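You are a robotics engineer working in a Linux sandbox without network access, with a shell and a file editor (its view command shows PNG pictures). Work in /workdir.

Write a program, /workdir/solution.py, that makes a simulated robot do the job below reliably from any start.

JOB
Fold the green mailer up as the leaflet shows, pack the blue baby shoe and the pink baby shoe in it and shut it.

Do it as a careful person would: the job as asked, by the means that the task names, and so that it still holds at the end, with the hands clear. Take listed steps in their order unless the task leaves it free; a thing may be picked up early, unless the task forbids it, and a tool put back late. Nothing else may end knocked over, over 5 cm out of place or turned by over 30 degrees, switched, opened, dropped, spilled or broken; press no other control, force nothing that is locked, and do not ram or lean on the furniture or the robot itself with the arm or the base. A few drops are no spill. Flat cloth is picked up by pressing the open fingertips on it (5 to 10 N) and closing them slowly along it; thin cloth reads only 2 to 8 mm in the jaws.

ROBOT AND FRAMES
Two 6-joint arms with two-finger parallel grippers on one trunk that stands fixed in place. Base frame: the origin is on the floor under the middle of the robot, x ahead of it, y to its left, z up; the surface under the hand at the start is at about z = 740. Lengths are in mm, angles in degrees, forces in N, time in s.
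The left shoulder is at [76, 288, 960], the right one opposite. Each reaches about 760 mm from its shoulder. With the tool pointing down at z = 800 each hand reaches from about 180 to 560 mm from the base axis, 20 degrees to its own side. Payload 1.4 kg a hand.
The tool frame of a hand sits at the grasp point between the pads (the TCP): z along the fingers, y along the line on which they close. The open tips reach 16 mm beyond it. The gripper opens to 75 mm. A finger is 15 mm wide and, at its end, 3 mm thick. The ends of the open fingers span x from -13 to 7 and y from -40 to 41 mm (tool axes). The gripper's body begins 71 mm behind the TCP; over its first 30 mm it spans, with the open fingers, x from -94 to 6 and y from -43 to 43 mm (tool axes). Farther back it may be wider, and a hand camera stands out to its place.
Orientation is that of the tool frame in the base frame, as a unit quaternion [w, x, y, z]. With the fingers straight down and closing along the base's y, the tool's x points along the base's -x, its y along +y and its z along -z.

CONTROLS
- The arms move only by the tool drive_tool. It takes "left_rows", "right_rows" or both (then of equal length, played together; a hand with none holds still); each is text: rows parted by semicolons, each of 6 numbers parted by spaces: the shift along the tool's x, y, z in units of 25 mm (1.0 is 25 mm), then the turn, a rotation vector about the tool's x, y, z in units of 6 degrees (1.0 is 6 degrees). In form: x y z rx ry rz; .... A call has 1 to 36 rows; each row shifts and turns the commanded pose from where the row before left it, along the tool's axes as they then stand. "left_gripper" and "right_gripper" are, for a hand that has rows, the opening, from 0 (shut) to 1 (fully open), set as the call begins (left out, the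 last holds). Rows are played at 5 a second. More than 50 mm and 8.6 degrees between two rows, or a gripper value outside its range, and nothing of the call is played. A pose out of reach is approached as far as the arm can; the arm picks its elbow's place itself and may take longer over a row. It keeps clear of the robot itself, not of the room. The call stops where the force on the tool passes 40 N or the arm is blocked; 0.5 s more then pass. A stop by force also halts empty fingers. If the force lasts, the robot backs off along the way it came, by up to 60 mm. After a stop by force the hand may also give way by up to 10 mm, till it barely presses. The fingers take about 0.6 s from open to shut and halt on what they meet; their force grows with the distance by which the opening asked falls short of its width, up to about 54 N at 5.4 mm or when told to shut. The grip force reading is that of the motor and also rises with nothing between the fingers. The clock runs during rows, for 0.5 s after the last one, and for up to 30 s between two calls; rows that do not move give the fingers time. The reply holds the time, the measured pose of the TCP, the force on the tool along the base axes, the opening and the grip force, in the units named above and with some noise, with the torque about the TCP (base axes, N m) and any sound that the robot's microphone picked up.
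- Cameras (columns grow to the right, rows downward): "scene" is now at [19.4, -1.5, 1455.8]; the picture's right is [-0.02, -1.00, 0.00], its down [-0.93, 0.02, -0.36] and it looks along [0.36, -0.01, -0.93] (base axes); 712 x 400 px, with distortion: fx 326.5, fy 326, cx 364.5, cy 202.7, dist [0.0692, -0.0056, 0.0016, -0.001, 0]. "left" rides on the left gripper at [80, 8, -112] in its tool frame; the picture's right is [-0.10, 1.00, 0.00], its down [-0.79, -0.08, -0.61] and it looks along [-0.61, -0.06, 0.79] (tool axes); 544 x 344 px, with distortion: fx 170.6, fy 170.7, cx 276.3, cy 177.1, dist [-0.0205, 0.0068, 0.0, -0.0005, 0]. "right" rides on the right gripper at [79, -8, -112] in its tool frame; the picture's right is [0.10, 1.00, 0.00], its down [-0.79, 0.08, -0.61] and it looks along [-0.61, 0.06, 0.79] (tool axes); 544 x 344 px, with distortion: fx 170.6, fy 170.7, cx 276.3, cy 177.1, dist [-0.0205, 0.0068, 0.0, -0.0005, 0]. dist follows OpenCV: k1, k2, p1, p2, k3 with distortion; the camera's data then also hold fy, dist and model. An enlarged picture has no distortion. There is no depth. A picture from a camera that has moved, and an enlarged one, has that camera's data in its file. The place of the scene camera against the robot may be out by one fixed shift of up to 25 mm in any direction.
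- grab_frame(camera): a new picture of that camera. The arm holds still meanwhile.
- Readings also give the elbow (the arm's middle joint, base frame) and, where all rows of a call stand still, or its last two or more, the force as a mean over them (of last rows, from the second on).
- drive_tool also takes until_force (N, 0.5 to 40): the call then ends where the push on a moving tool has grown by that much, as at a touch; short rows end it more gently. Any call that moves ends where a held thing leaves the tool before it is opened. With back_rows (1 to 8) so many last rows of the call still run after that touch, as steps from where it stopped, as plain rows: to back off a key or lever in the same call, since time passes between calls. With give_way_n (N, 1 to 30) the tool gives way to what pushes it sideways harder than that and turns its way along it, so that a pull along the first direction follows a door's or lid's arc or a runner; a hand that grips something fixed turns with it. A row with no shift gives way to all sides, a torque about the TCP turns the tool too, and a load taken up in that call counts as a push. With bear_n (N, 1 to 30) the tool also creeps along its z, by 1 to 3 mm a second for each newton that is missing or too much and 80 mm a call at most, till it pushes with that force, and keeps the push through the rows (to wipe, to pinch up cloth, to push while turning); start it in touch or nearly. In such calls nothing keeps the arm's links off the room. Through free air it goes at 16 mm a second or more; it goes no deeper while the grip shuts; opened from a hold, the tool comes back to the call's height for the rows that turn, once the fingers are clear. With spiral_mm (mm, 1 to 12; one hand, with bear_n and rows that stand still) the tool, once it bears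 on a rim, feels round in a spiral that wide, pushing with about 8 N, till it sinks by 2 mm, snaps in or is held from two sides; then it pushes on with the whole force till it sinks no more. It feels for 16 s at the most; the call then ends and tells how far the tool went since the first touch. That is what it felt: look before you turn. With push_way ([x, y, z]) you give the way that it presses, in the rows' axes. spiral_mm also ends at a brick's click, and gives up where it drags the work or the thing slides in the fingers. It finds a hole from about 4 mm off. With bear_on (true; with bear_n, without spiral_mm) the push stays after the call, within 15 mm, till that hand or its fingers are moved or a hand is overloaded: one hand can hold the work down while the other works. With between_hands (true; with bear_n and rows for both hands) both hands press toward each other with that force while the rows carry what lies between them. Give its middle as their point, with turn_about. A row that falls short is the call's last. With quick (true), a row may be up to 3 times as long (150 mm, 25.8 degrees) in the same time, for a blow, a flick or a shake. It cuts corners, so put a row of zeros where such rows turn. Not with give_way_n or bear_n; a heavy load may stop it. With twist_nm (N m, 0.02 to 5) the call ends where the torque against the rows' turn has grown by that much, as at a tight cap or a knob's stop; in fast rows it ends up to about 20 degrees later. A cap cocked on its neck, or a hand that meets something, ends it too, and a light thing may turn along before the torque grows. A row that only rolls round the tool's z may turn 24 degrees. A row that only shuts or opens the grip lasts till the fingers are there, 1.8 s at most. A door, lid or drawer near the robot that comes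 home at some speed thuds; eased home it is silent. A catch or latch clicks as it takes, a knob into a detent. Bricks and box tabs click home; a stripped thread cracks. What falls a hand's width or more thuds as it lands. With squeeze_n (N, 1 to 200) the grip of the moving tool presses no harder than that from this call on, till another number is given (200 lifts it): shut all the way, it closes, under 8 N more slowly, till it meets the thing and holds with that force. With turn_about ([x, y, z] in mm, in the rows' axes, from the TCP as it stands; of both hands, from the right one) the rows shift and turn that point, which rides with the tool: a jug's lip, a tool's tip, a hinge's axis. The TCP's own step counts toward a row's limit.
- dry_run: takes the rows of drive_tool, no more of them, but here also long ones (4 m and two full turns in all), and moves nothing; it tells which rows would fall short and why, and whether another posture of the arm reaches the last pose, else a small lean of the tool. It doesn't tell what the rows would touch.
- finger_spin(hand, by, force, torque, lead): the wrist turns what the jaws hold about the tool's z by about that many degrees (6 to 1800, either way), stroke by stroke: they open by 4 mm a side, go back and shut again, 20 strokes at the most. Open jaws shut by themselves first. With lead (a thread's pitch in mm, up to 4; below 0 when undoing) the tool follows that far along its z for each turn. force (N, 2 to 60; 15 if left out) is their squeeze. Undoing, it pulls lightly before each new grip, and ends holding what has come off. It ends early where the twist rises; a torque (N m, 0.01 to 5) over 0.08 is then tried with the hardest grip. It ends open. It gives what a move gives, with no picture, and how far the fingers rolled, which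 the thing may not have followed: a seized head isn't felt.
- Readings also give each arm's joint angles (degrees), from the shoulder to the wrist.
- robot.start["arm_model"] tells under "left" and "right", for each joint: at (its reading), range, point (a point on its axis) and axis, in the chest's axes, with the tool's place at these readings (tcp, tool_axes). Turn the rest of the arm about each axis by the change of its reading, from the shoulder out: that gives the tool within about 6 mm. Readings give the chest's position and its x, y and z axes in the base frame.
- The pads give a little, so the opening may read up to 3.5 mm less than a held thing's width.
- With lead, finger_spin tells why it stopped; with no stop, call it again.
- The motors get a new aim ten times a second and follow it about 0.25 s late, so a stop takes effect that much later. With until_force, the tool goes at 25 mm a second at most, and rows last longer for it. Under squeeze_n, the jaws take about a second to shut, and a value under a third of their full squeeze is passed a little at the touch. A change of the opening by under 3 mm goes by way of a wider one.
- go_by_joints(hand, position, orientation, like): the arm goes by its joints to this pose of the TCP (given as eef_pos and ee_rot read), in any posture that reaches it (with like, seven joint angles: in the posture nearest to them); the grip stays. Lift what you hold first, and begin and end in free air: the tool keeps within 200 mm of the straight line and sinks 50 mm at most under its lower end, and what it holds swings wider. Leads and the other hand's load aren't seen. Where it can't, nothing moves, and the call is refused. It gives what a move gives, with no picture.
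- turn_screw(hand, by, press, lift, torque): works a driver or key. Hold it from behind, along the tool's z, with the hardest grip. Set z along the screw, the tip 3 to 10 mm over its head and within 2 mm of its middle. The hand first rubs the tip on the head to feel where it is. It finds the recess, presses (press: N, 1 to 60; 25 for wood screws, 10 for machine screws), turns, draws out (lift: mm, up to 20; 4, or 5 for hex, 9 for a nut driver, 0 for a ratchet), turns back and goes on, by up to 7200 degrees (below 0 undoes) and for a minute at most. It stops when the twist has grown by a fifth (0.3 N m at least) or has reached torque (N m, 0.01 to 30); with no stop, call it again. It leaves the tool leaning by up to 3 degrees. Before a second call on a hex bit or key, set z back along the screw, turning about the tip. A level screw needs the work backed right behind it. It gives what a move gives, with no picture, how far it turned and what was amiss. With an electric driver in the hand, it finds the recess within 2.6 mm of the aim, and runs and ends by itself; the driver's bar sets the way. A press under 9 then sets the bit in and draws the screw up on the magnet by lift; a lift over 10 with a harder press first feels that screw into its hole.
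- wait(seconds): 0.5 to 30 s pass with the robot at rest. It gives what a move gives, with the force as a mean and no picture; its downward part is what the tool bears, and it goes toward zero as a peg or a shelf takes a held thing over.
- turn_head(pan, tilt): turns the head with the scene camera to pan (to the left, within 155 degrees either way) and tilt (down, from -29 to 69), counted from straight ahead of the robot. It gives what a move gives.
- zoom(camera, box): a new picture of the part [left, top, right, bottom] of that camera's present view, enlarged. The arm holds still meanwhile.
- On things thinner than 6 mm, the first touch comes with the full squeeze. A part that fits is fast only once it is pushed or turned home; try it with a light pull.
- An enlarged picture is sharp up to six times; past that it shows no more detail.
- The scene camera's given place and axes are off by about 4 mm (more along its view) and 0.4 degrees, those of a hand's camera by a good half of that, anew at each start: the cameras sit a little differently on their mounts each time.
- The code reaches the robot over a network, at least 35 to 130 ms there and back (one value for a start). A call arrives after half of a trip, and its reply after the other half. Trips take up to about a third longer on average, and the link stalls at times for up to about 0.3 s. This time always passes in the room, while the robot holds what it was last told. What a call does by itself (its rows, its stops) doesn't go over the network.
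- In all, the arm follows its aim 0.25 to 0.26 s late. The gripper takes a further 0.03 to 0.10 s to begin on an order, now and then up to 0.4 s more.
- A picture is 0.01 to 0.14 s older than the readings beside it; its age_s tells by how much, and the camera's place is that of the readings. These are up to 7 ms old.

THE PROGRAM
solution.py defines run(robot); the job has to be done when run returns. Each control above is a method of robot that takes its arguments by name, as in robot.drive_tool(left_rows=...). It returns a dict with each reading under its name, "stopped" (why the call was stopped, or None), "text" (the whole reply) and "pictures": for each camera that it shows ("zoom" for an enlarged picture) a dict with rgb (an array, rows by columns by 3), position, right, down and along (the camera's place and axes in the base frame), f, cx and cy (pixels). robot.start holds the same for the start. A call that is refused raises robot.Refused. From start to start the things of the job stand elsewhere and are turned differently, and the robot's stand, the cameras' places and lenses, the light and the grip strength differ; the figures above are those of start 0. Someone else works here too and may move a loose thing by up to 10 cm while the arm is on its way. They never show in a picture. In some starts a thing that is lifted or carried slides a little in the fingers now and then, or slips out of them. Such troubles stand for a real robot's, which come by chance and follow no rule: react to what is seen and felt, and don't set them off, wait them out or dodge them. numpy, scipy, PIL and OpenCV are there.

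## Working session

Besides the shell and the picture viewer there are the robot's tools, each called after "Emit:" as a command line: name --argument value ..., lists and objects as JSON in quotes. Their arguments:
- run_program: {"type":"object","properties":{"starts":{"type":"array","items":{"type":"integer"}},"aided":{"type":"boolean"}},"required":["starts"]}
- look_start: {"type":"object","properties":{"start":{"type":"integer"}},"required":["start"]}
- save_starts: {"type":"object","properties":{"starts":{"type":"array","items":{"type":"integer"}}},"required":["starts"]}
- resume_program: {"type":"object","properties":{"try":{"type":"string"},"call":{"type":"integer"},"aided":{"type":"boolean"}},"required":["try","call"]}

Start 0 reads:
time: 0.0
left_eef_pos: [324.8, 84.4, 952.9]
left_ee_rot: [0.004, 0.004, 1.0, 0.0]
left_wrist_force: [-0.2, 0.5, 0.9]
left_torque: [-0.01, 0.02, 0.0]
left_gripper_width: 74.8
left_grip_force: 0.0
left_joint angles: [35.1, 23.0, 0.0, 83.0, 73.6, 90.3, 34.6]
left_elbow: [158.7, 229.5, 1201.6]
right_eef_pos: [271.2, -580.6, 953.9]
right_ee_rot: [0.001, 0.005, 1.0, -0.005]
right_wrist_force: [-1.2, 0.1, -0.2]
right_torque: [0.02, -0.01, 0.04]
right_gripper_width: 75.0
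right_grip_force: 0.0
right_joint angles: [-47.6, 23.6, 0.0, 82.0, 73.9, 90.4, -47.0]
right_elbow: [141.2, -390.5, 1202.5]
chest position: [0.0, -0.0, 960.1]
chest axes: [[1.0, 0.0, 0.0], [0.0, 1.0, 0.0], [0.0, 0.0, 1.0]]
head pan, tilt: [-1.3, 68.8]
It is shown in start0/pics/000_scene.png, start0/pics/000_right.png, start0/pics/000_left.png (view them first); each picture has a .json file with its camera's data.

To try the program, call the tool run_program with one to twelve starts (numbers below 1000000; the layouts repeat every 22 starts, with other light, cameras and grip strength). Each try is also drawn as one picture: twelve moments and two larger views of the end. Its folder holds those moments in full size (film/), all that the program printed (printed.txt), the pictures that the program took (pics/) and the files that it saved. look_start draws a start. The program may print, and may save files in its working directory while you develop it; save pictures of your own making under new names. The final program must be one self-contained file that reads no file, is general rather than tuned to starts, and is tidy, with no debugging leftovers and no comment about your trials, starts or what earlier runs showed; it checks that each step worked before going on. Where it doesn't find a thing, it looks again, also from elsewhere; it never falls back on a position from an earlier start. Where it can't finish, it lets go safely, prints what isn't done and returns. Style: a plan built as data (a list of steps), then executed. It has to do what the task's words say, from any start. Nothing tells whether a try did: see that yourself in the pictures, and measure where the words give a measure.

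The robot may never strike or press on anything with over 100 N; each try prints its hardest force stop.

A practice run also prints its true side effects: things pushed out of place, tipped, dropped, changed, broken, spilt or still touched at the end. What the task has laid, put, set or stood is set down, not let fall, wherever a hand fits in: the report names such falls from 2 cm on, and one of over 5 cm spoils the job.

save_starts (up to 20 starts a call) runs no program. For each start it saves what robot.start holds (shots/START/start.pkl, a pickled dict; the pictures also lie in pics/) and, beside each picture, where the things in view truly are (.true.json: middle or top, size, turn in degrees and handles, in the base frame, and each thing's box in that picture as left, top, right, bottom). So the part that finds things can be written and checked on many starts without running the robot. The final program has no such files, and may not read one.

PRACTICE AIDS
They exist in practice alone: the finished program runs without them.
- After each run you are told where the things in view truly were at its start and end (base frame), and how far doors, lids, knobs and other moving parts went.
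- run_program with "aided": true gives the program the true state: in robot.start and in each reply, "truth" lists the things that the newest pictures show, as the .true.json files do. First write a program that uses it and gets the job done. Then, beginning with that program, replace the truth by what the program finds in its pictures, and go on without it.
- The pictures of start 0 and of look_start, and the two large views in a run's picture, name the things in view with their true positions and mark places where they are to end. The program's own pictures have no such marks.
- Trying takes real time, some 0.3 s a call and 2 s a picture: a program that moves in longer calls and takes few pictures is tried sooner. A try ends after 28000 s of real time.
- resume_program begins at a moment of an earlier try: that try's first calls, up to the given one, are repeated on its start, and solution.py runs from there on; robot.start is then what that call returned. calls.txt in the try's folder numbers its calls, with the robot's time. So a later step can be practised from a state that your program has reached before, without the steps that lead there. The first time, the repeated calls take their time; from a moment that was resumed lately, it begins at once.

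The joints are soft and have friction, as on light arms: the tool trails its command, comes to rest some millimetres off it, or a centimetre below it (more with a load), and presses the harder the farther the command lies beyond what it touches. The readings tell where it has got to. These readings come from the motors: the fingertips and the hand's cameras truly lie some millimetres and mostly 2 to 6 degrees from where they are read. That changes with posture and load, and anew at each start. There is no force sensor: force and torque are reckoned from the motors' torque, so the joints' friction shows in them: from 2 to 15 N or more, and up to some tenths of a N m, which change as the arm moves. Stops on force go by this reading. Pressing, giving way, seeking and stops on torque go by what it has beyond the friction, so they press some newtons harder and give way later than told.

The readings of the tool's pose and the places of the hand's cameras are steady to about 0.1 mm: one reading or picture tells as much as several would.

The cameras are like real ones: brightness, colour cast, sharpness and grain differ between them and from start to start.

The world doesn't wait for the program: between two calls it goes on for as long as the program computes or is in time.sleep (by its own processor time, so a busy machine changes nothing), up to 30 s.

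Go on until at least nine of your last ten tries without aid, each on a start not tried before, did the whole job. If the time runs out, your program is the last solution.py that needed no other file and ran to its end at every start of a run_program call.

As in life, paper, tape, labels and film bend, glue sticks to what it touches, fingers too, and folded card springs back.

```bash
cd /workdir; ls -laR . | head -50; cat start0/pics/*.json | head -150; nproc; free -g; python3 -V; pip list 2>/dev/null
```

```text
.:
total 16
drwxr-xr-x  4 agent agent 4096 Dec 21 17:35 .
drwxr-xr-x 22 root  root  4096 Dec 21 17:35 ..
drwxr-xr-x  2 agent agent 4096 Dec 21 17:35 pics
drwxr-xr-x  3 agent agent 4096 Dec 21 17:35 start0

./pics:
total 8
drwxr-xr-x 2 agent agent 4096 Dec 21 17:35 .
drwxr-xr-x 4 agent agent 4096 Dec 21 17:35 ..

./start0:
total 12
drwxr-xr-x 3 agent agent 4096 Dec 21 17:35 .
drwxr-xr-x 4 agent agent 4096 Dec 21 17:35 ..
drwxr-xr-x 2 agent agent 4096 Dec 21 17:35 pics

./start0/pics:
total 916
drwxr-xr-x 2 agent agent   4096 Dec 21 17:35 .
drwxr-xr-x 3 agent agent   4096 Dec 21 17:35 ..
-rw-r--r-- 1 agent agent    271 Jan  1  1970 000_left.json
-rw-r--r-- 1 agent agent 267300 Jan  1  1970 000_left.png
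-rw-r--r-- 1 agent agent    273 Jan  1  1970 000_right.json
-rw-r--r-- 1 agent agent 254530 Jan  1  1970 000_right.png
-rw-r--r-- 1 agent agent    272 Jan  1  1970 000_scene.json
-rw-r--r-- 1 agent agent 385404 Jan  1  1970 000_scene.png
{"position": [243.6, 92.6, 1064.0], "right": [0.1056, 0.9944, 0.0022], "down": [0.7799, -0.0842, 0.6202], "along": [0.617, -0.0638, -0.7844], "f": 170.6, "cx": 276.3, "cy": 177.1, "fy": 170.7, "dist": [-0.0205, 0.0068, 0.0, -0.0005, 0], "model": "radial", "age_s": 0.027}{"position": [191.5, -586.3, 1066.3], "right": [-0.0883, 0.9961, -0.0103], "down": [0.7865, 0.0762, 0.613], "along": [0.6113, 0.0459, -0.7901], "f": 170.6, "cx": 276.3, "cy": 177.1, "fy": 170.7, "dist": [-0.0205, 0.0068, 0.0, -0.0005, 0], "model": "radial", "age_s": 0.045}{"position": [19.4, -1.5, 1455.8], "right": [-0.0227, -0.9997, 0.0], "down": [-0.9318, 0.0212, -0.3624], "along": [0.3623, -0.0082, -0.932], "f": 326.5, "cx": 364.5, "cy": 202.7, "fy": 326.0, "dist": [0.0692, -0.0056, 0.0016, -0.001, 0], "model": "radial", "age_s": 0.042}2
               total        used        free      shared  buff/cache   available
Mem:               3           0           3           0           0           3
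Swap:              0           0           0
Python 3.13.15
```

View /workdir/start0/pics/000_scene.png

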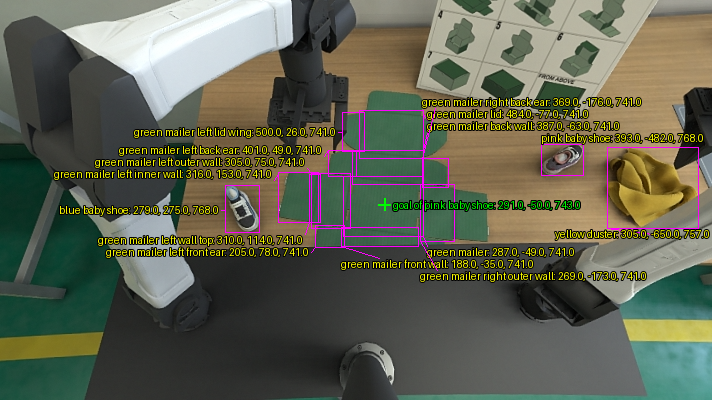

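View /workdir/start0/pics/000_left.png

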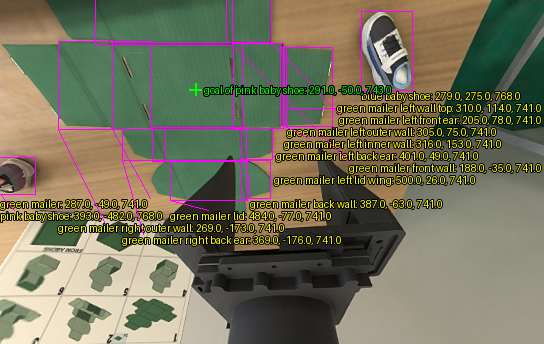

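View /workdir/start0/pics/000_right.png

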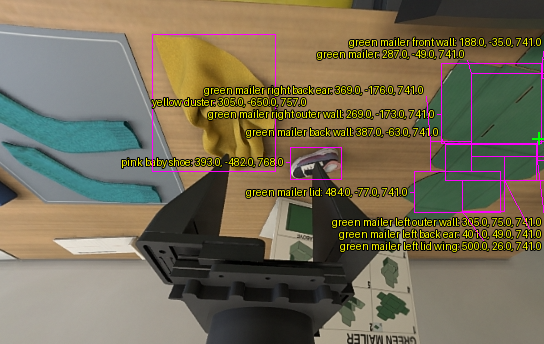

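Emit:
save_starts --starts '[0,1,2,3,4,5,6,7,8,9,10,11,12,13,14,15,16,17,18,19]'

```text
shots/0: start.pkl, pics/000_scene.true.json, pics/000_right.true.json, pics/000_left.true.json
shots/1: start.pkl, pics/000_scene.true.json, pics/000_right.true.json, pics/000_left.true.json
shots/2: start.pkl, pics/000_scene.true.json, pics/000_right.true.json, pics/000_left.true.json
shots/3: start.pkl, pics/000_scene.true.json, pics/000_right.true.json, pics/000_left.true.json
shots/4: start.pkl, pics/000_scene.true.json, pics/000_right.true.json, pics/000_left.true.json
shots/5: start.pkl, pics/000_scene.true.json, pics/000_right.true.json, pics/000_left.true.json
shots/6: start.pkl, pics/000_scene.true.json, pics/000_right.true.json, pics/000_left.true.json
shots/7: start.pkl, pics/000_scene.true.json, pics/000_right.true.json, pics/000_left.true.json
shots/8: start.pkl, pics/000_scene.true.json, pics/000_right.true.json, pics/000_left.true.json
shots/9: start.pkl, pics/000_scene.true.json, pics/000_right.true.json, pics/000_left.true.json
shots/10: start.pkl, pics/000_scene.true.json, pics/000_right.true.json, pics/000_left.true.json
shots/11: start.pkl, pics/000_scene.true.json, pics/000_right.true.json, pics/000_left.true.json
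shots/12: start.pkl, pics/000_scene.true.json, pics/000_right.true.json, pics/000_left.true.json
shots/13: start.pkl, pics/000_scene.true.json, pics/000_right.true.json, pics/000_left.true.json
shots/14: start.pkl, pics/000_scene.true.json, pics/000_right.true.json, pics/000_left.true.json
shots/15: start.pkl, pics/000_scene.true.json, pics/000_right.true.json, pics/000_left.true.json
shots/16: start.pkl, pics/000_scene.true.json, pics/000_right.true.json, pics/000_left.true.json
shots/17: start.pkl, pics/000_scene.true.json, pics/000_right.true.json, pics/000_left.true.json
shots/18: start.pkl, pics/000_scene.true.json, pics/000_right.true.json, pics/000_left.true.json
shots/19: start.pkl, pics/000_scene.true.json, pics/000_right.true.json, pics/000_left.true.json
```

```bash
cd /workdir; cat > solution.py <<'E'
import numpy as np
def run(robot):
    print(robot.start.keys())
    print(robot.start['text'])
    print(robot.start['arm_model'])
    print(robot.start.get('truth'))
    r=robot.turn_head(pan=-20,tilt=42)
    print(r['text'])
    r=robot.grab_frame(camera='scene')
    r=robot.zoom(camera='scene',box=[280,100,480,300])
    print(r['text'])
    print({k:(v if k!='rgb' else v.shape) for k,v in r['pictures']['zoom'].items()})
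E
```

```text
(no output)
```

Emit:
run_program --starts '[0]' --aided true

```text
start 0: the program ran to its end; ended at 2 s after 3 calls; force stops 0; side effects: none; picture: runs/002_start0/film.png
truly, at the start (base frame, mm): green mailer middle [287.0, -49.0, 741.0], turned -98.0 degrees; blue baby shoe middle [279.0, 275.0, 768.0], turned -154.0 degrees; green mailer inside top [291.0, -50.0, 743.0], turned -98.0 degrees; pink baby shoe middle [393.0, -482.0, 768.0], turned -59.0 degrees; yellow duster middle [305.0, -650.0, 757.0]; green mailer left outer wall middle [305.0, 75.0, 741.0], turned to 0.0 degrees (shut 90.0, open 0.0); green mailer left wall top middle [310.0, 114.0, 741.0], turned to 0.0 degrees (shut 90.0, open 0.0); green mailer left inner wall middle [316.0, 153.0, 741.0], turned to 0.0 degrees (shut 90.0, open 0.0); green mailer left back ear middle [401.0, 49.0, 741.0], turned to 0.0 degrees (shut 90.0, open 0.0); green mailer left front ear middle [205.0, 78.0, 741.0], turned to -0.0 degrees (shut 90.0, open 0.0); green mailer back wall middle [387.0, -63.0, 741.0], turned to -0.0 degrees (shut 90.0, open 0.0); green mailer left lid wing middle [500.0, 26.0, 741.0], turned to 0.0 degrees (shut 90.0, open 0.0); green mailer front wall middle [188.0, -35.0, 741.0], turned to 0.0 degrees (shut 90.0, open 0.0); green mailer lid middle [484.0, -77.0, 741.0], turned to -0.0 degrees (shut 90.0, open 0.0); green mailer right outer wall middle [269.0, -173.0, 741.0], turned to 0.0 degrees (shut 90.0, open 0.0); green mailer right back ear middle [369.0, -176.0, 741.0], turned to 0.0 degrees (shut 90.0, open 0.0)
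truly, at the end (base frame, mm): green mailer middle [287.0, -49.0, 741.0], turned -98.0 degrees; blue baby shoe middle [279.0, 275.0, 768.0], turned -154.0 degrees; green mailer inside top [291.0, -50.0, 743.0], turned -98.0 degrees; pink baby shoe middle [393.0, -482.0, 768.0], turned -59.0 degrees; yellow duster middle [305.0, -650.0, 757.0]; green mailer left outer wall middle [305.0, 75.0, 741.0], turned to 0.0 degrees (shut 90.0, open 0.0); green mailer left wall top middle [310.0, 114.0, 741.0], turned to 0.0 degrees (shut 90.0, open 0.0); green mailer left inner wall middle [316.0, 153.0, 741.0], turned to 0.0 degrees (shut 90.0, open 0.0); green mailer left back ear middle [401.0, 49.0, 741.0], turned to 0.0 degrees (shut 90.0, open 0.0); green mailer left front ear middle [205.0, 78.0, 741.0], turned to -0.0 degrees (shut 90.0, open 0.0); green mailer back wall middle [387.0, -63.0, 741.0], turned to -0.0 degrees (shut 90.0, open 0.0); green mailer left lid wing middle [500.0, 26.0, 741.0], turned to 0.0 degrees (shut 90.0, open 0.0); green mailer front wall middle [188.0, -35.0, 741.0], turned to 0.0 degrees (shut 90.0, open 0.0); green mailer lid middle [484.0, -77.0, 741.0], turned to -0.0 degrees (shut 90.0, open 0.0); green mailer right outer wall middle [269.0, -173.0, 741.0], turned to 0.0 degrees (shut 90.0, open 0.0); green mailer right back ear middle [369.0, -176.0, 741.0], turned to 0.0 degrees (shut 90.0, open 0.0)
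truly, parts that move: green mailer left outer wall turns from 90 (shut) to 0 (open) degrees: 0 at the start, 0 to 0 on the way, 0 at the end; green mailer left wall top turns from 90 (shut) to 0 (open) degrees: 0 at the start, 0 to 0 on the way, 0 at the end; green mailer left inner wall turns from 90 (shut) to 0 (open) degrees: 0 at the start, 0 to 0 on the way, 0 at the end; green mailer left back ear turns from 90 (shut) to 0 (open) degrees: 0 at the start, 0 to 0 on the way, 0 at the end; green mailer left front ear turns from 90 (shut) to 0 (open) degrees: -0 at the start, -0 to -0 on the way, -0 at the end; green mailer back wall turns from 90 (shut) to 0 (open) degrees: -0 at the start, -0 to -0 on the way, -0 at the end; green mailer left lid wing turns from 90 (shut) to 0 (open) degrees: 0 at the start, 0 to 0 on the way, 0 at the end; green mailer front wall turns from 90 (shut) to 0 (open) degrees: 0 at the start, 0 to 0 on the way, 0 at the end
0, 20.0, 741.0], 'now': 0.0, 'shut_open': [90.0, 0.0]}, {'name': 'green mailer left front ear', 'centre': [205.0, 78.0, 741.0], 'handles': [[212.0, 100.0, 741.0]], 'moves': 'turns', 'axis': [0.99, -0.14, 0.0], 'pivot': [199.0, 49.0, 741.0], 'now': -0.0, 'shut_open': [90.0, 0.0]}, {'name': 'green mailer back wall', 'centre': [387.0, -63.0, 741.0], 'moves': 'turns', 'axis': [-0.14, -0.99, 0.0], 'pivot': [350.0, -58.0, 741.0], 'now': -0.0, 'shut_open': [90.0, 0.0]}, {'name': 'green mailer left lid wing', 'centre': [500.0, 26.0, 741.0], 'handles': [[516.0, 52.0, 741.0]], 'moves': 'turns', 'axis': [0.99, -0.14, 0.0], 'pivot': [494.0, -1.0, 741.0], 'now': 0.0, 'shut_open': [90.0, 0.0]}, {'name': 'green mailer front wall', 'centre': [188.0, -35.0, 741.0], 'moves': 'turns', 'axis': [0.14, 0.99, 0.0], 'pivot': [224.0, -40.0,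 741.0], 'now': 0.0, 'shut_open': [90.0, 0.0]}, {'name': 'green mailer lid', 'centre': [484.0, -77.0, 741.0], 'moves': 'turns', 'axis': [-0.14, -0.99, 0.0], 'pivot': [422.0, -69.0, 741.0], 'now': -0.0, 'shut_open': [90.0, 0.0]}, {'name': 'green mailer right outer wall', 'centre': [269.0, -173.0, 741.0], 'moves': 'turns', 'axis': [-0.99, 0.14, 0.0], 'pivot': [274.0, -137.0, 741.0], 'now': 0.0, 'shut_open': [90.0, 0.0]}, {'name': 'green mailer right back ear', 'centre': [369.0, -176.0, 741.0], 'handles': [[362.0, -198.0, 741.0]], 'moves': 'turns', 'axis': [-0.99, 0.14, 0.0], 'pivot': [375.0, -148.0, 741.0], 'now': 0.0, 'shut_open': [90.0, 0.0]}]
time: 1.4
left_eef_pos: [324.8, 84.4, 953.0]
left_ee_rot: [0.005, 0.004, 1.0, 0.0]
left_wrist_force: [-0.3, 0.2, 0.5]
left_torque: [0.0, 0.01, 0.02]
left_gripper_width: 74.8
left_grip_force: 0.0
left_joint angles: [35.1, 22.9, 0.0, 83.0, 73.6, 90.3, 34.6]
left_elbow: [158.7, 229.5, 1201.6]
right_eef_pos: [271.2, -580.7, 954.0]
right_ee_rot: [0.001, 0.005, 1.0, -0.006]
right_wrist_force: [1.3, -0.9, 0.4]
right_torque: [0.03, 0.02, -0.03]
right_gripper_width: 75.0
right_grip_force: 0.1
right_joint angles: [-47.6, 23.6, 0.0, 82.0, 73.9, 90.4, -47.0]
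right_elbow: [141.2, -390.5, 1202.5]
chest position: [0.0, -0.0, 960.1]
chest axes: [[1.0, 0.0, 0.0], [0.0, 1.0, 0.0], [0.0, 0.0, 1.0]]
head pan, tilt: [-19.9, 42.1]
2.00 times; it has an f, cx and cy of its own
{'position': array([  50.9,  -35. , 1495.7]), 'right': array([-0.3398, -0.9405,  0.    ]), 'down': array([-0.6301,  0.2276, -0.7424]), 'along': array([ 0.6982, -0.2523, -0.6699]), 'f': 652.3, 'cx': 325.4, 'cy': 204.3, 'age_s': 0.027, 'rgb': (398, 712, 3)}
```

```bash
cd /workdir; ls -R runs | head -50; cat runs/002_start0/printed.txt | head -80; cat runs/002_start0/calls.txt; cat shots/0/pics/000_scene.true.json
```

```text
runs:
002_start0

runs/002_start0:
calls.txt
film
film.png
pics
printed.txt
solution.py

runs/002_start0/film:
00_0s.png
01_0s.png
02_0s.png
03_2s.png
04_2s.png
05_2s.png
06_2s.png
07_2s.png
08_2s.png
09_2s.png
10_2s.png
11_2s.png

runs/002_start0/pics:
000_left.json
000_left.png
000_right.json
000_right.png
000_scene.json
000_scene.png
002_scene.json
002_scene.png
003_zoom.json
003_zoom.png
dict_keys(['stopped', 'text', 'time', 'left_eef_pos', 'left_ee_rot', 'left_wrist_force', 'left_torque', 'left_gripper_width', 'left_grip_force', 'left_joint angles', 'left_elbow', 'right_eef_pos', 'right_ee_rot', 'right_wrist_force', 'right_torque', 'right_gripper_width', 'right_grip_force', 'right_joint angles', 'right_elbow', 'chest position', 'chest axes', 'head pan, tilt', 'truth', 'pictures', 'arm_model'])
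time: 0.0
left_eef_pos: [324.8, 84.4, 952.9]
left_ee_rot: [0.004, 0.004, 1.0, 0.0]
left_wrist_force: [-0.2, 0.5, 0.9]
left_torque: [-0.01, 0.02, 0.0]
left_gripper_width: 74.8
left_grip_force: 0.0
left_joint angles: [35.1, 23.0, 0.0, 83.0, 73.6, 90.3, 34.6]
left_elbow: [158.7, 229.5, 1201.6]
right_eef_pos: [271.2, -580.6, 953.9]
right_ee_rot: [0.001, 0.005, 1.0, -0.005]
right_wrist_force: [-1.2, 0.1, -0.2]
right_torque: [0.02, -0.01, 0.04]
right_gripper_width: 75.0
right_grip_force: 0.0
right_joint angles: [-47.6, 23.6, 0.0, 82.0, 73.9, 90.4, -47.0]
right_elbow: [141.2, -390.5, 1202.5]
chest position: [0.0, -0.0, 960.1]
chest axes: [[1.0, 0.0, 0.0], [0.0, 1.0, 0.0], [0.0, 0.0, 1.0]]
head pan, tilt: [-1.3, 68.8]
{'left': {'at': [35.1, 22.95, 0.0, 82.96, 73.65, 90.33, 34.58], 'range': [[-148.0, 173.0], [-88.0, 118.0], [0.0, 0.0], [2.0, 175.0], [-88.0, 88.0], [2.0, 178.0], [-118.0, 118.0]], 'point': [[60.0, 300.0, -40.9], [76.3, 288.5, 0.0], [76.3, 288.5, 0.0], [160.6, 229.3, 243.1], [366.8, 84.4, 233.6], [399.6, 61.3, 159.9], [367.6, 84.1, 124.3]], 'axis': [[0.0, 0.0, -1.0], [0.575, 0.8182, 0.0], [0.0, 0.0, 0.0], [0.575, 0.8182, 0.0], [0.575, 0.8182, 0.0], [0.8181, -0.575, 0.0077], [-0.0096, -0.0003, 1.0]], 'slides': [False, False, False, False, False, False, False], 'tcp': [324.9, 84.5, -7.1], 'tool_axes': [[-0.9999, 0.009, -0.0096], [0.009, 1.0, 0.0003], [0.0096, 0.0003, -1.0]]}, 'right': {'at': [-47.6, 23.56, 0.0, 81.98, 73.94, 90.37, -47.03], 'range': [[-148.0, 173.0], [-88.0, 118.0], [0.0, 0.0], [2.0, 175.0], [-88.0, 88.0], [2.0, 178.0], [-118.0, 118.0]], 'point': [[60.0, -300.0, -40.9], [73.5, -314.8, 0.0], [73.5, -314.8, 0.0], [144.7, -392.7, 242.0], [314.7, -578.8, 234.2], [341.8, -608.5, 160.5], [315.2, -579.7, 124.9]], 'axis': [[0.0, 0.0, 1.0], [0.7384, 0.6744, 0.0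], [0.0, 0.0, 0.0], [0.7384, 0.6744, 0.0], [0.7384, 0.6744, 0.0], [-0.6743, 0.7384, -0.0092], [0.0013, -0.0112, -0.9999]], 'slides': [False, False, False, False, False, False, False], 'tcp': [271.3, -580.8, -6.2], 'tool_axes': [[-1.0, 0.0098, -0.0015], [0.0098, 0.9999, -0.0112], [0.0013, -0.0112, -0.9999]]}}
[{'name': 'green mailer', 'centre': [287.0, -49.0, 741.0], 'size': [176.0, 128.0, 3.0], 'yaw': -98.0, 'tilt': 0, 'foot_top_z': [740.0, 743.0]}, {'name': 'blue baby shoe', 'centre': [279.0, 275.0, 768.0], 'size': [111.0, 46.0, 55.0], 'yaw': -154.0, 'tilt': 0, 'foot_top_z': [740.0, 795.0]}, {'name': 'green mailer inside', 'top': [291.0, -50.0, 743.0], 'size': [132.0, 101.0], 'yaw': -98.0}, {'name': 'pink baby shoe', 'centre': [393.0, -482.0, 768.0], 'size': [111.0, 46.0, 55.0], 'yaw': -59.0, 'tilt': 0, 'foot_top_z': [740.0, 795.0]}, {'name': 'yellow duster', 'centre': [305.0, -650.0, 757.0], 'corners': [[202.0, -646.0, 741.0], [184.0, -750.0, 741.0], [425.0, -653.0, 741.0], [330.0, -568.0, 751.0]], 'top_z': 794.0}, {'name': 'green mailer left outer wall', 'centre': [305.0, 75.0, 741.0], 'moves': 'turns', 'axis': [0.99, -0.14, 0.0], 'pivot': [299.0, 38.0, 741.0], 'now': 0.0, 'shut_open': [90.0, 0.0]}, {'name': 'green mailer left wall top', 'centre': [310.0, 114.0, 741.0], 'moves': 'turns', 'axis': [0.99, -0.14, 0.0], 'pivot': [310.0, 111.0, 741.0], 'now': 0.0, 'shut_open': [90.0, 0.0]}, {'name': 'green mailer left inner wall', 'centre': [316.0, 153.0, 741.0], 'handles': [[320.0, 181.0, 741.0]], 'moves': 'turns', 'axis': [0.99, -0.14, 0.0], 'pivot': [311.0, 117.0, 741.0], 'now': 0.0, 'shut_open': [90.0, 0.0]}, {'name': 'green mailer left back ear', 'centre': [401.0, 49.0, 741.0], 'handles': [[401.0, 73.0, 741.0]], 'moves': 'turns', 'axis': [0.99, -0.14, 0.0], 'pivot': [399.0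, 20.0, 741.0], 'now': 0.0, 'shut_open': [90.0, 0.0]}, {'name': 'green mailer left front ear', 'centre': [205.0, 78.0, 741.0], 'handles': [[212.0, 100.0, 741.0]], 'moves': 'turns', 'axis': [0.99, -0.14, 0.0], 'pivot': [199.0, 49.0, 741.0], 'now': -0.0, 'shut_open': [90.0, 0.0]}, {'name': 'green mailer back wall', 'centre': [387.0, -63.0, 741.0], 'moves': 'turns', 'axis': [-0.14, -0.99, 0.0], 'pivot': [350.0, -58.0, 741.0], 'now': -0.0, 'shut_open': [90.0, 0.0]}, {'name': 'green mailer left lid wing', 'centre': [500.0, 26.0, 741.0], 'handles': [[516.0, 52.0, 741.0]], 'moves': 'turns', 'axis': [0.99, -0.14, 0.0], 'pivot': [494.0, -1.0, 741.0], 'now': 0.0, 'shut_open': [90.0, 0.0]}, {'name': 'green mailer front wall', 'centre': [188.0, -35.0, 741.0], 'moves': 'turns', 'axis': [0.14, 0.99, 0.0], 'pivot': [224.0, -40.0, 741.0], 'now': 0.0, 'shut_open': [90.0, 0.0]}, {'name': 'green mailer lid', 'centre': [484.0, -77.0, 741.0], 'moves': 'turns', 'axis': [-0.14, -0.99, 0.0], 'pivot': [422.0, -69.0, 741.0], 'now': -0.0, 'shut_open': [90.0, 0.0]}, {'name': 'green mailer right outer wall', 'centre': [269.0, -173.0, 741.0], 'moves': 'turns', 'axis': [-0.99, 0.14, 0.0], 'pivot': [274.0, -137.0, 741.0], 'now': 0.0, 'shut_open': [90.0, 0.0]}, {'name': 'green mailer right back ear', 'centre': [369.0, -176.0, 741.0], 'handles': [[362.0, -198.0, 741.0]], 'moves': 'turns', 'axis': [-0.99, 0.14, 0.0], 'pivot': [375.0, -148.0, 741.0], 'now': 0.0, 'shut_open': [90.0, 0.0]}]
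time: 1.4
left_eef_pos: [324.8, 84.4, 953.0]
left_ee_rot: [0.005, 0.004, 1.0, 0.0]
left_wrist_force: [-0.3, 0.2, 0.5]
left_torque: [0.0, 0.01, 0.02]
left_gripper_width: 74.8
left_grip_force: 0.0
left_joint angles: [35.1, 22.9, 0.0, 83.0, 73.6, 90.3, 34.6]
left_elbow: [158.7, 229.5, 1201.6]
right_eef_pos: [271.2, -580.7, 954.0]
right_ee_rot: [0.001, 0.005, 1.0, -0.006]
right_wrist_force: [1.3, -0.9, 0.4]
right_torque: [0.03, 0.02, -0.03]
right_gripper_width: 75.0
right_grip_force: 0.1
right_joint angles: [-47.6, 23.6, 0.0, 82.0, 73.9, 90.4, -47.0]
right_elbow: [141.2, -390.5, 1202.5]
chest position: [0.0, -0.0, 960.1]
chest axes: [[1.0, 0.0, 0.0], [0.0, 1.0, 0.0], [0.0, 0.0, 1.0]]
head pan, tilt: [-19.9, 42.1]
2.00 times; it has an f, cx and cy of its own
{'position': array([  50.9,  -35. , 1495.7]), 'right': array([-0.3398, -0.9405,  0.    ]), 'down': array([-0.6301,  0.2276, -0.7424]), 'along': array([ 0.6982, -0.2523, -0.6699]), 'f': 652.3, 'cx': 325.4, 'cy': 204.3, 'age_s': 0.027, 'rgb': (398, 712, 3)}
1 1.4 s turn_head
2 1.5 s grab_frame
3 1.7 s zoom
{"time_s": 0.0, "things": [{"name": "green mailer", "centre": [287.0, -49.0, 741.0], "size": [176.0, 128.0, 3.0], "yaw": -98.0, "tilt": 0, "foot_top_z": [740.0, 743.0], "box": [343, 176, 423, 236]}, {"name": "blue baby shoe", "centre": [279.0, 275.0, 768.0], "size": [111.0, 46.0, 55.0], "yaw": -154.0, "tilt": 0, "foot_top_z": [740.0, 795.0], "box": [225, 185, 259, 232]}, {"name": "green mailer inside", "top": [291.0, -50.0, 743.0], "size": [132.0, 101.0], "yaw": -98.0}, {"name": "pink baby shoe", "centre": [393.0, -482.0, 768.0], "size": [111.0, 46.0, 55.0], "yaw": -59.0, "tilt": 0, "foot_top_z": [740.0, 795.0], "box": [541, 144, 583, 175]}, {"name": "yellow duster", "centre": [305.0, -650.0, 757.0], "corners": [[202.0,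 -646.0, 741.0], [184.0, -750.0, 741.0], [425.0, -653.0, 741.0], [330.0, -568.0, 751.0]], "top_z": 794.0, "box": [607, 147, 698, 228]}, {"name": "green mailer left outer wall", "centre": [305.0, 75.0, 741.0], "moves": "turns", "axis": [0.99, -0.14, 0.0], "pivot": [299.0, 38.0, 741.0], "now": 0.0, "shut_open": [90.0, 0.0], "box": [311, 173, 350, 228]}, {"name": "green mailer left wall top", "centre": [310.0, 114.0, 741.0], "moves": "turns", "axis": [0.99, -0.14, 0.0], "pivot": [310.0, 111.0, 741.0], "now": 0.0, "shut_open": [90.0, 0.0], "box": [309, 174, 320, 222]}, {"name": "green mailer left inner wall", "centre": [316.0, 153.0, 741.0], "handles": [[320.0, 181.0, 741.0]], "moves": "turns", "axis": [0.99, -0.14, 0.0], "pivot": [311.0, 117.0, 741.0], "now": 0.0, "shut_open": [90.0, 0.0], "box": [278, 172, 318, 222]}, {"name": "green mailer left back ear", "centre": [401.0, 49.0, 741.0], "handles": [[401.0, 73.0, 741.0]], "moves": "turns", "axis": [0.99, -0.14, 0.0], "pivot": [399.0, 20.0, 741.0], "now": 0.0, "shut_open": [90.0, 0.0], "box": [328, 150, 356, 176]}, {"name": "green mailer left front ear", "centre": [205.0, 78.0, 741.0], "handles": [[212.0, 100.0, 741.0]], "moves": "turns", "axis": [0.99, -0.14, 0.0], "pivot": [199.0, 49.0, 741.0], "now": -0.0, "shut_open": [90.0, 0.0], "box": [315, 225, 344, 247]}, {"name": "green mailer back wall", "centre": [387.0, -63.0, 741.0], "moves": "turns", "axis": [-0.14, -0.99, 0.0], "pivot": [350.0, -58.0, 741.0], "now": -0.0, "shut_open": [90.0, 0.0], "box": [352, 150, 423, 184]}, {"name": "green mailer left lid wing", "centre": [500.0, 26.0, 741.0], "handles": [[516.0, 52.0, 741.0]], "moves": "turns", "axis": [0.99, -0.14, 0.0], "pivot": [494.0, -1.0, 741.0], "now": 0.0, "shut_open": [90.0, 0.0], "box": [342, 112, 364, 151]}, {"name":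 "green mailer front wall", "centre": [188.0, -35.0, 741.0], "moves": "turns", "axis": [0.14, 0.99, 0.0], "pivot": [224.0, -40.0, 741.0], "now": 0.0, "shut_open": [90.0, 0.0], "box": [341, 227, 418, 246]}, {"name": "green mailer lid", "centre": [484.0, -77.0, 741.0], "moves": "turns", "axis": [-0.14, -0.99, 0.0], "pivot": [422.0, -69.0, 741.0], "now": -0.0, "shut_open": [90.0, 0.0], "box": [359, 110, 423, 158]}, {"name": "green mailer right outer wall", "centre": [269.0, -173.0, 741.0], "moves": "turns", "axis": [-0.99, 0.14, 0.0], "pivot": [274.0, -137.0, 741.0], "now": 0.0, "shut_open": [90.0, 0.0], "box": [420, 184, 454, 241]}, {"name": "green mailer right back ear", "centre": [369.0, -176.0, 741.0], "handles": [[362.0, -198.0, 741.0]], "moves": "turns", "axis": [-0.99, 0.14, 0.0], "pivot": [375.0, -148.0, 741.0], "now": 0.0, "shut_open": [90.0, 0.0], "box": [422, 158, 448, 187]}]}
```

View /workdir/runs/002_start0/pics/003_zoom.png

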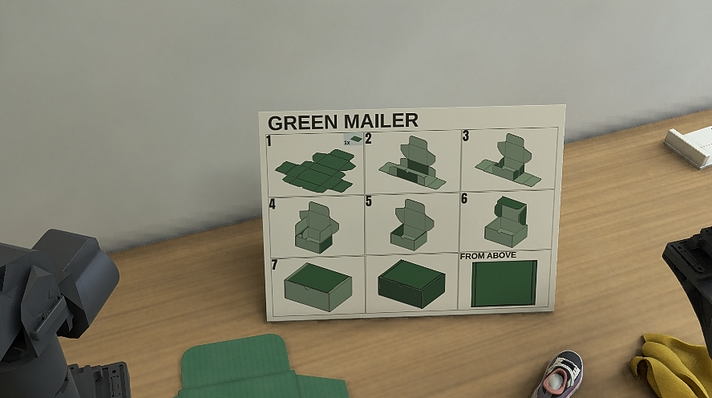

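View /workdir/runs/002_start0/pics/002_scene.png

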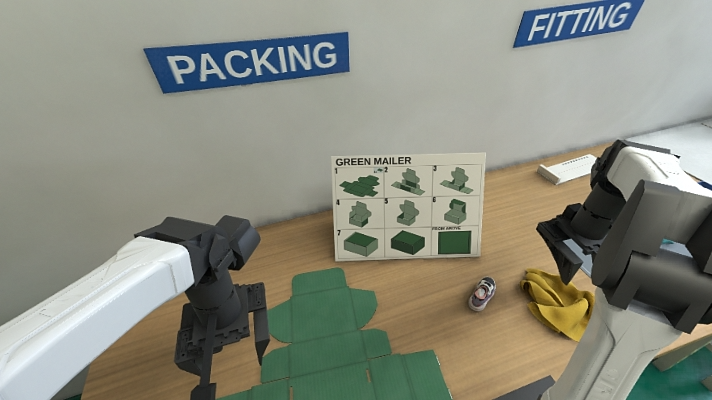

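View /workdir/runs/002_start0/film.png

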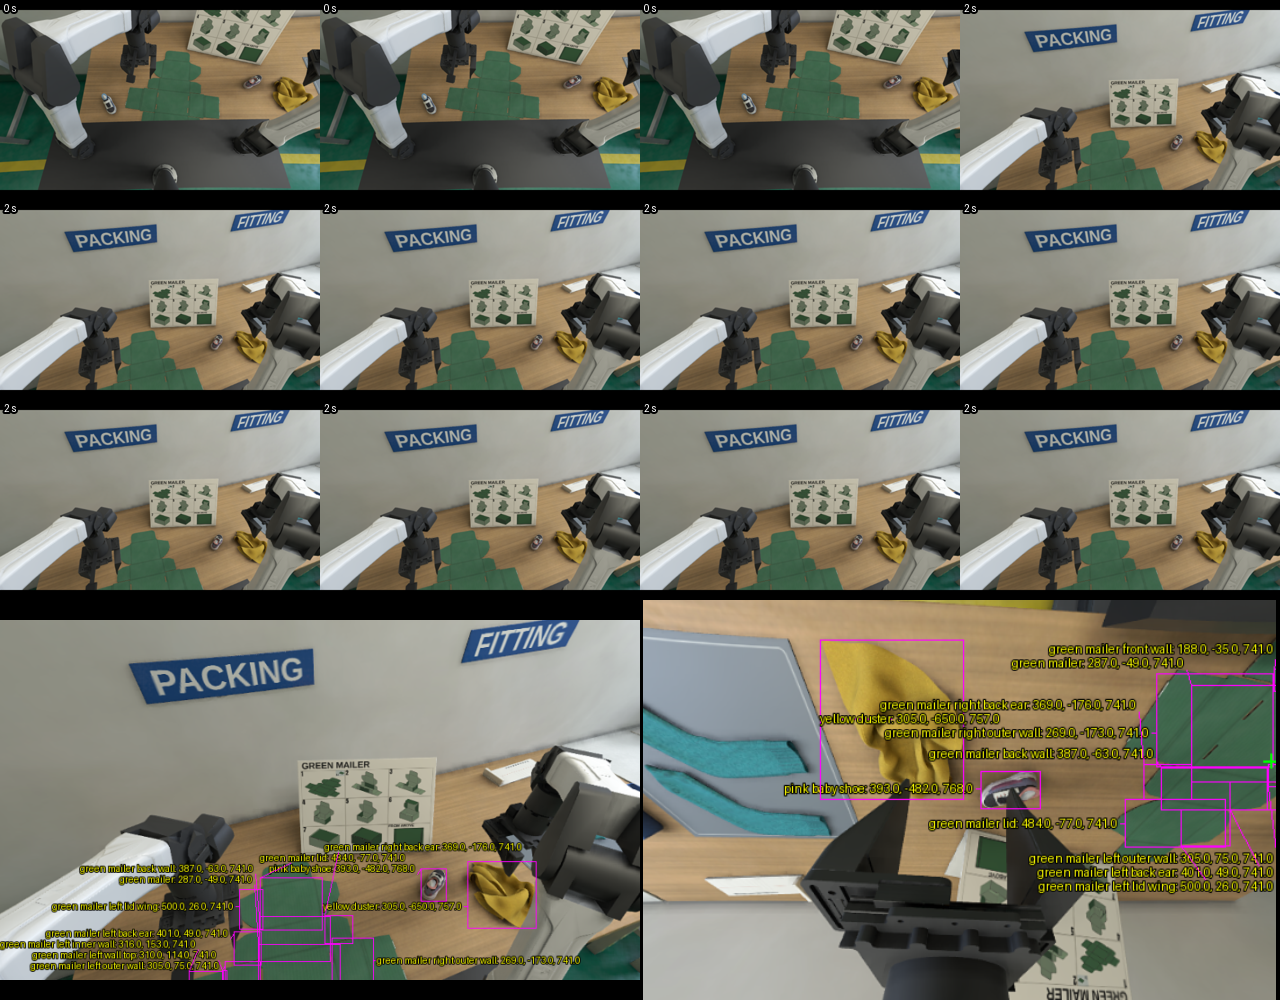

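```bash
cd /workdir; cat > solution.py <<'E'
import numpy as np
def run(robot):
    r=robot.turn_head(pan=-20,tilt=42)
    for b in ([325,160,415,210],[400,160,490,210],[325,195,415,245],[400,190,490,240],[325,220,415,270],[400,215,490,265]):
        r=robot.zoom(camera='scene',box=b)
        print(r['text'][-100:])
    r=robot.drive_tool(left_rows=';'.join(['0 1.5 0 0 0 0']*8))
    print(r['text'], r['pictures'].keys())
    r=robot.turn_head(pan=0,tilt=65)
    print(r['pictures'].keys())
    r=robot.grab_frame(camera='scene')
    r=robot.zoom(camera='scene',box=[220,90,540,290])
    for b in ([265,180,385,250],[380,180,500,260],[320,95,470,180],[300,220,460,280],[320,160,470,240]):
        r=robot.zoom(camera='scene',box=b)
E
```

```text
(no output)
```

Emit:
run_program --starts '[0]'

```text
start 0: the program ran to its end; ended at 7 s after 16 calls; force stops 0; side effects: none; picture: runs/003_start0/film.png
truly, at the start (base frame, mm): green mailer middle [287.0, -49.0, 741.0], turned -98.0 degrees; blue baby shoe middle [279.0, 275.0, 768.0], turned -154.0 degrees; green mailer inside top [291.0, -50.0, 743.0], turned -98.0 degrees; pink baby shoe middle [393.0, -482.0, 768.0], turned -59.0 degrees; yellow duster middle [305.0, -650.0, 757.0]; green mailer left outer wall middle [305.0, 75.0, 741.0], turned to 0.0 degrees (shut 90.0, open 0.0); green mailer left wall top middle [310.0, 114.0, 741.0], turned to 0.0 degrees (shut 90.0, open 0.0); green mailer left inner wall middle [316.0, 153.0, 741.0], turned to 0.0 degrees (shut 90.0, open 0.0); green mailer left back ear middle [401.0, 49.0, 741.0], turned to 0.0 degrees (shut 90.0, open 0.0); green mailer left front ear middle [205.0, 78.0, 741.0], turned to -0.0 degrees (shut 90.0, open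 0.0); green mailer back wall middle [387.0, -63.0, 741.0], turned to -0.0 degrees (shut 90.0, open 0.0); green mailer left lid wing middle [500.0, 26.0, 741.0], turned to 0.0 degrees (shut 90.0, open 0.0); green mailer front wall middle [188.0, -35.0, 741.0], turned to 0.0 degrees (shut 90.0, open 0.0); green mailer lid middle [484.0, -77.0, 741.0], turned to -0.0 degrees (shut 90.0, open 0.0); green mailer right outer wall middle [269.0, -173.0, 741.0], turned to 0.0 degrees (shut 90.0, open 0.0); green mailer right back ear middle [369.0, -176.0, 741.0], turned to 0.0 degrees (shut 90.0, open 0.0)
truly, at the end (base frame, mm): green mailer middle [287.0, -49.0, 741.0], turned -98.0 degrees; blue baby shoe middle [279.0, 275.0, 768.0], turned -154.0 degrees; green mailer inside top [291.0, -50.0, 743.0], turned -98.0 degrees; pink baby shoe middle [393.0, -482.0, 768.0], turned -59.0 degrees; yellow duster middle [305.0, -650.0, 757.0]; green mailer left inner wall middle [316.0, 153.0, 741.0], turned to 0.0 degrees (shut 90.0, open 0.0); green mailer left wall top middle [310.0, 114.0, 741.0], turned to 0.0 degrees (shut 90.0, open 0.0); green mailer left outer wall middle [305.0, 75.0, 741.0], turned to 0.0 degrees (shut 90.0, open 0.0); green mailer right inner wall middle [258.0, -251.0, 741.0], turned to 0.0 degrees (shut 90.0, open 0.0); green mailer left front ear middle [205.0, 78.0, 741.0], turned to -0.0 degrees (shut 90.0, open 0.0); green mailer left back ear middle [401.0, 49.0, 741.0], turned to 0.0 degrees (shut 90.0, open 0.0); green mailer right wall top middle [263.0, -212.0, 741.0], turned to 0.0 degrees (shut 90.0, open 0.0); leaflet middle [654.0, -379.0, 873.0], turned -107.0 degrees; green mailer left lid wing middle [500.0, 26.0, 741.0], turned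 to 0.0 degrees (shut 90.0, open 0.0)
truly, parts that move: green mailer left outer wall turns from 90 (shut) to 0 (open) degrees: 0 at the start, 0 to 0 on the way, 0 at the end; green mailer left wall top turns from 90 (shut) to 0 (open) degrees: 0 at the start, 0 to 0 on the way, 0 at the end; green mailer left inner wall turns from 90 (shut) to 0 (open) degrees: 0 at the start, 0 to 0 on the way, 0 at the end; green mailer left back ear turns from 90 (shut) to 0 (open) degrees: 0 at the start, 0 to 0 on the way, 0 at the end; green mailer left front ear turns from 90 (shut) to 0 (open) degrees: -0 at the start, -0 to -0 on the way, -0 at the end; green mailer back wall turns from 90 (shut) to 0 (open) degrees: -0 at the start, -0 to -0 on the way, -0 at the end; green mailer left lid wing turns from 90 (shut) to 0 (open) degrees: 0 at the start, 0 to 0 on the way, 0 at the end; green mailer front wall turns from 90 (shut) to 0 (open) degrees: 0 at the start, 0 to 0 on the way, 0 at the end
7.92 times; it has an f, cx and cy of its own
7.95 times; it has an f, cx and cy of its own
7.92 times; it has an f, cx and cy of its own
7.96 times; it has an f, cx and cy of its own
7.92 times; it has an f, cx and cy of its own
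7.95 times; it has an f, cx and cy of its own
time: 4.4
left_eef_pos: [329.0, 382.2, 954.5]
left_ee_rot: [0.007, -0.008, 1.0, 0.005]
left_wrist_force: [-2.2, -1.4, -1.6]
left_torque: [0.02, -0.01, 0.03]
left_gripper_width: 74.8
left_grip_force: 0.0
left_joint angles: [-14.6, 10.6, 0.0, 98.6, 69.8, 90.4, -13.7]
left_elbow: [126.6, 314.9, 1217.1]
right_eef_pos: [271.2, -580.7, 954.0]
right_ee_rot: [0.001, 0.005, 1.0, -0.006]
right_wrist_force: [0.1, 0.1, 0.3]
right_torque: [-0.02, -0.03, -0.04]
right_gripper_width: 75.0
right_grip_force: 0.1
right_joint angles: [-47.6, 23.6, 0.0, 82.0, 73.9, 90.4, -47.0]
right_elbow: [141.2, -390.5, 1202.5]
left joints allow a turn about the tool's z of: [100.0, -140.0]
chest position: [0.0, -0.0, 960.1]
chest axes: [[1.0, 0.0, 0.0], [0.0, 1.0, 0.0], [0.0, 0.0, 1.0]]
head pan, tilt: [-20.1, 42.1] dict_keys([])
dict_keys([])
```

```bash
cd /workdir; ls runs/003_start0/pics; python3 -c "
from PIL import Image
import glob
f=sorted(glob.glob('runs/003_start0/pics/00[2-7]_zoom.png'))
im=[Image.open(x) for x in f]
W=Image.new('RGB',(1424,1200))
for i,a in enumerate(im): W.paste(a,(712*(i%2),400*(i//2)))
W.save('pics/leaf.png')
f=sorted(glob.glob('runs/003_start0/pics/01[1-9]_zoom.png'))
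im=[Image.open(x) for x in f]
W=Image.new('RGB',(1424,1200))
for i,a in enumerate(im): W.paste(a,(712*(i%2),400*(i//2)))
W.save('pics/blank.png')
"
```

```text
000_left.json
000_left.png
000_right.json
000_right.png
000_scene.json
000_scene.png
002_zoom.json
002_zoom.png
003_zoom.json
003_zoom.png
004_zoom.json
004_zoom.png
005_zoom.json
005_zoom.png
006_zoom.json
006_zoom.png
007_zoom.json
007_zoom.png
011_scene.json
011_scene.png
012_zoom.json
012_zoom.png
013_zoom.json
013_zoom.png
014_zoom.json
014_zoom.png
015_zoom.json
015_zoom.png
016_zoom.json
016_zoom.png
017_zoom.json
017_zoom.png
```

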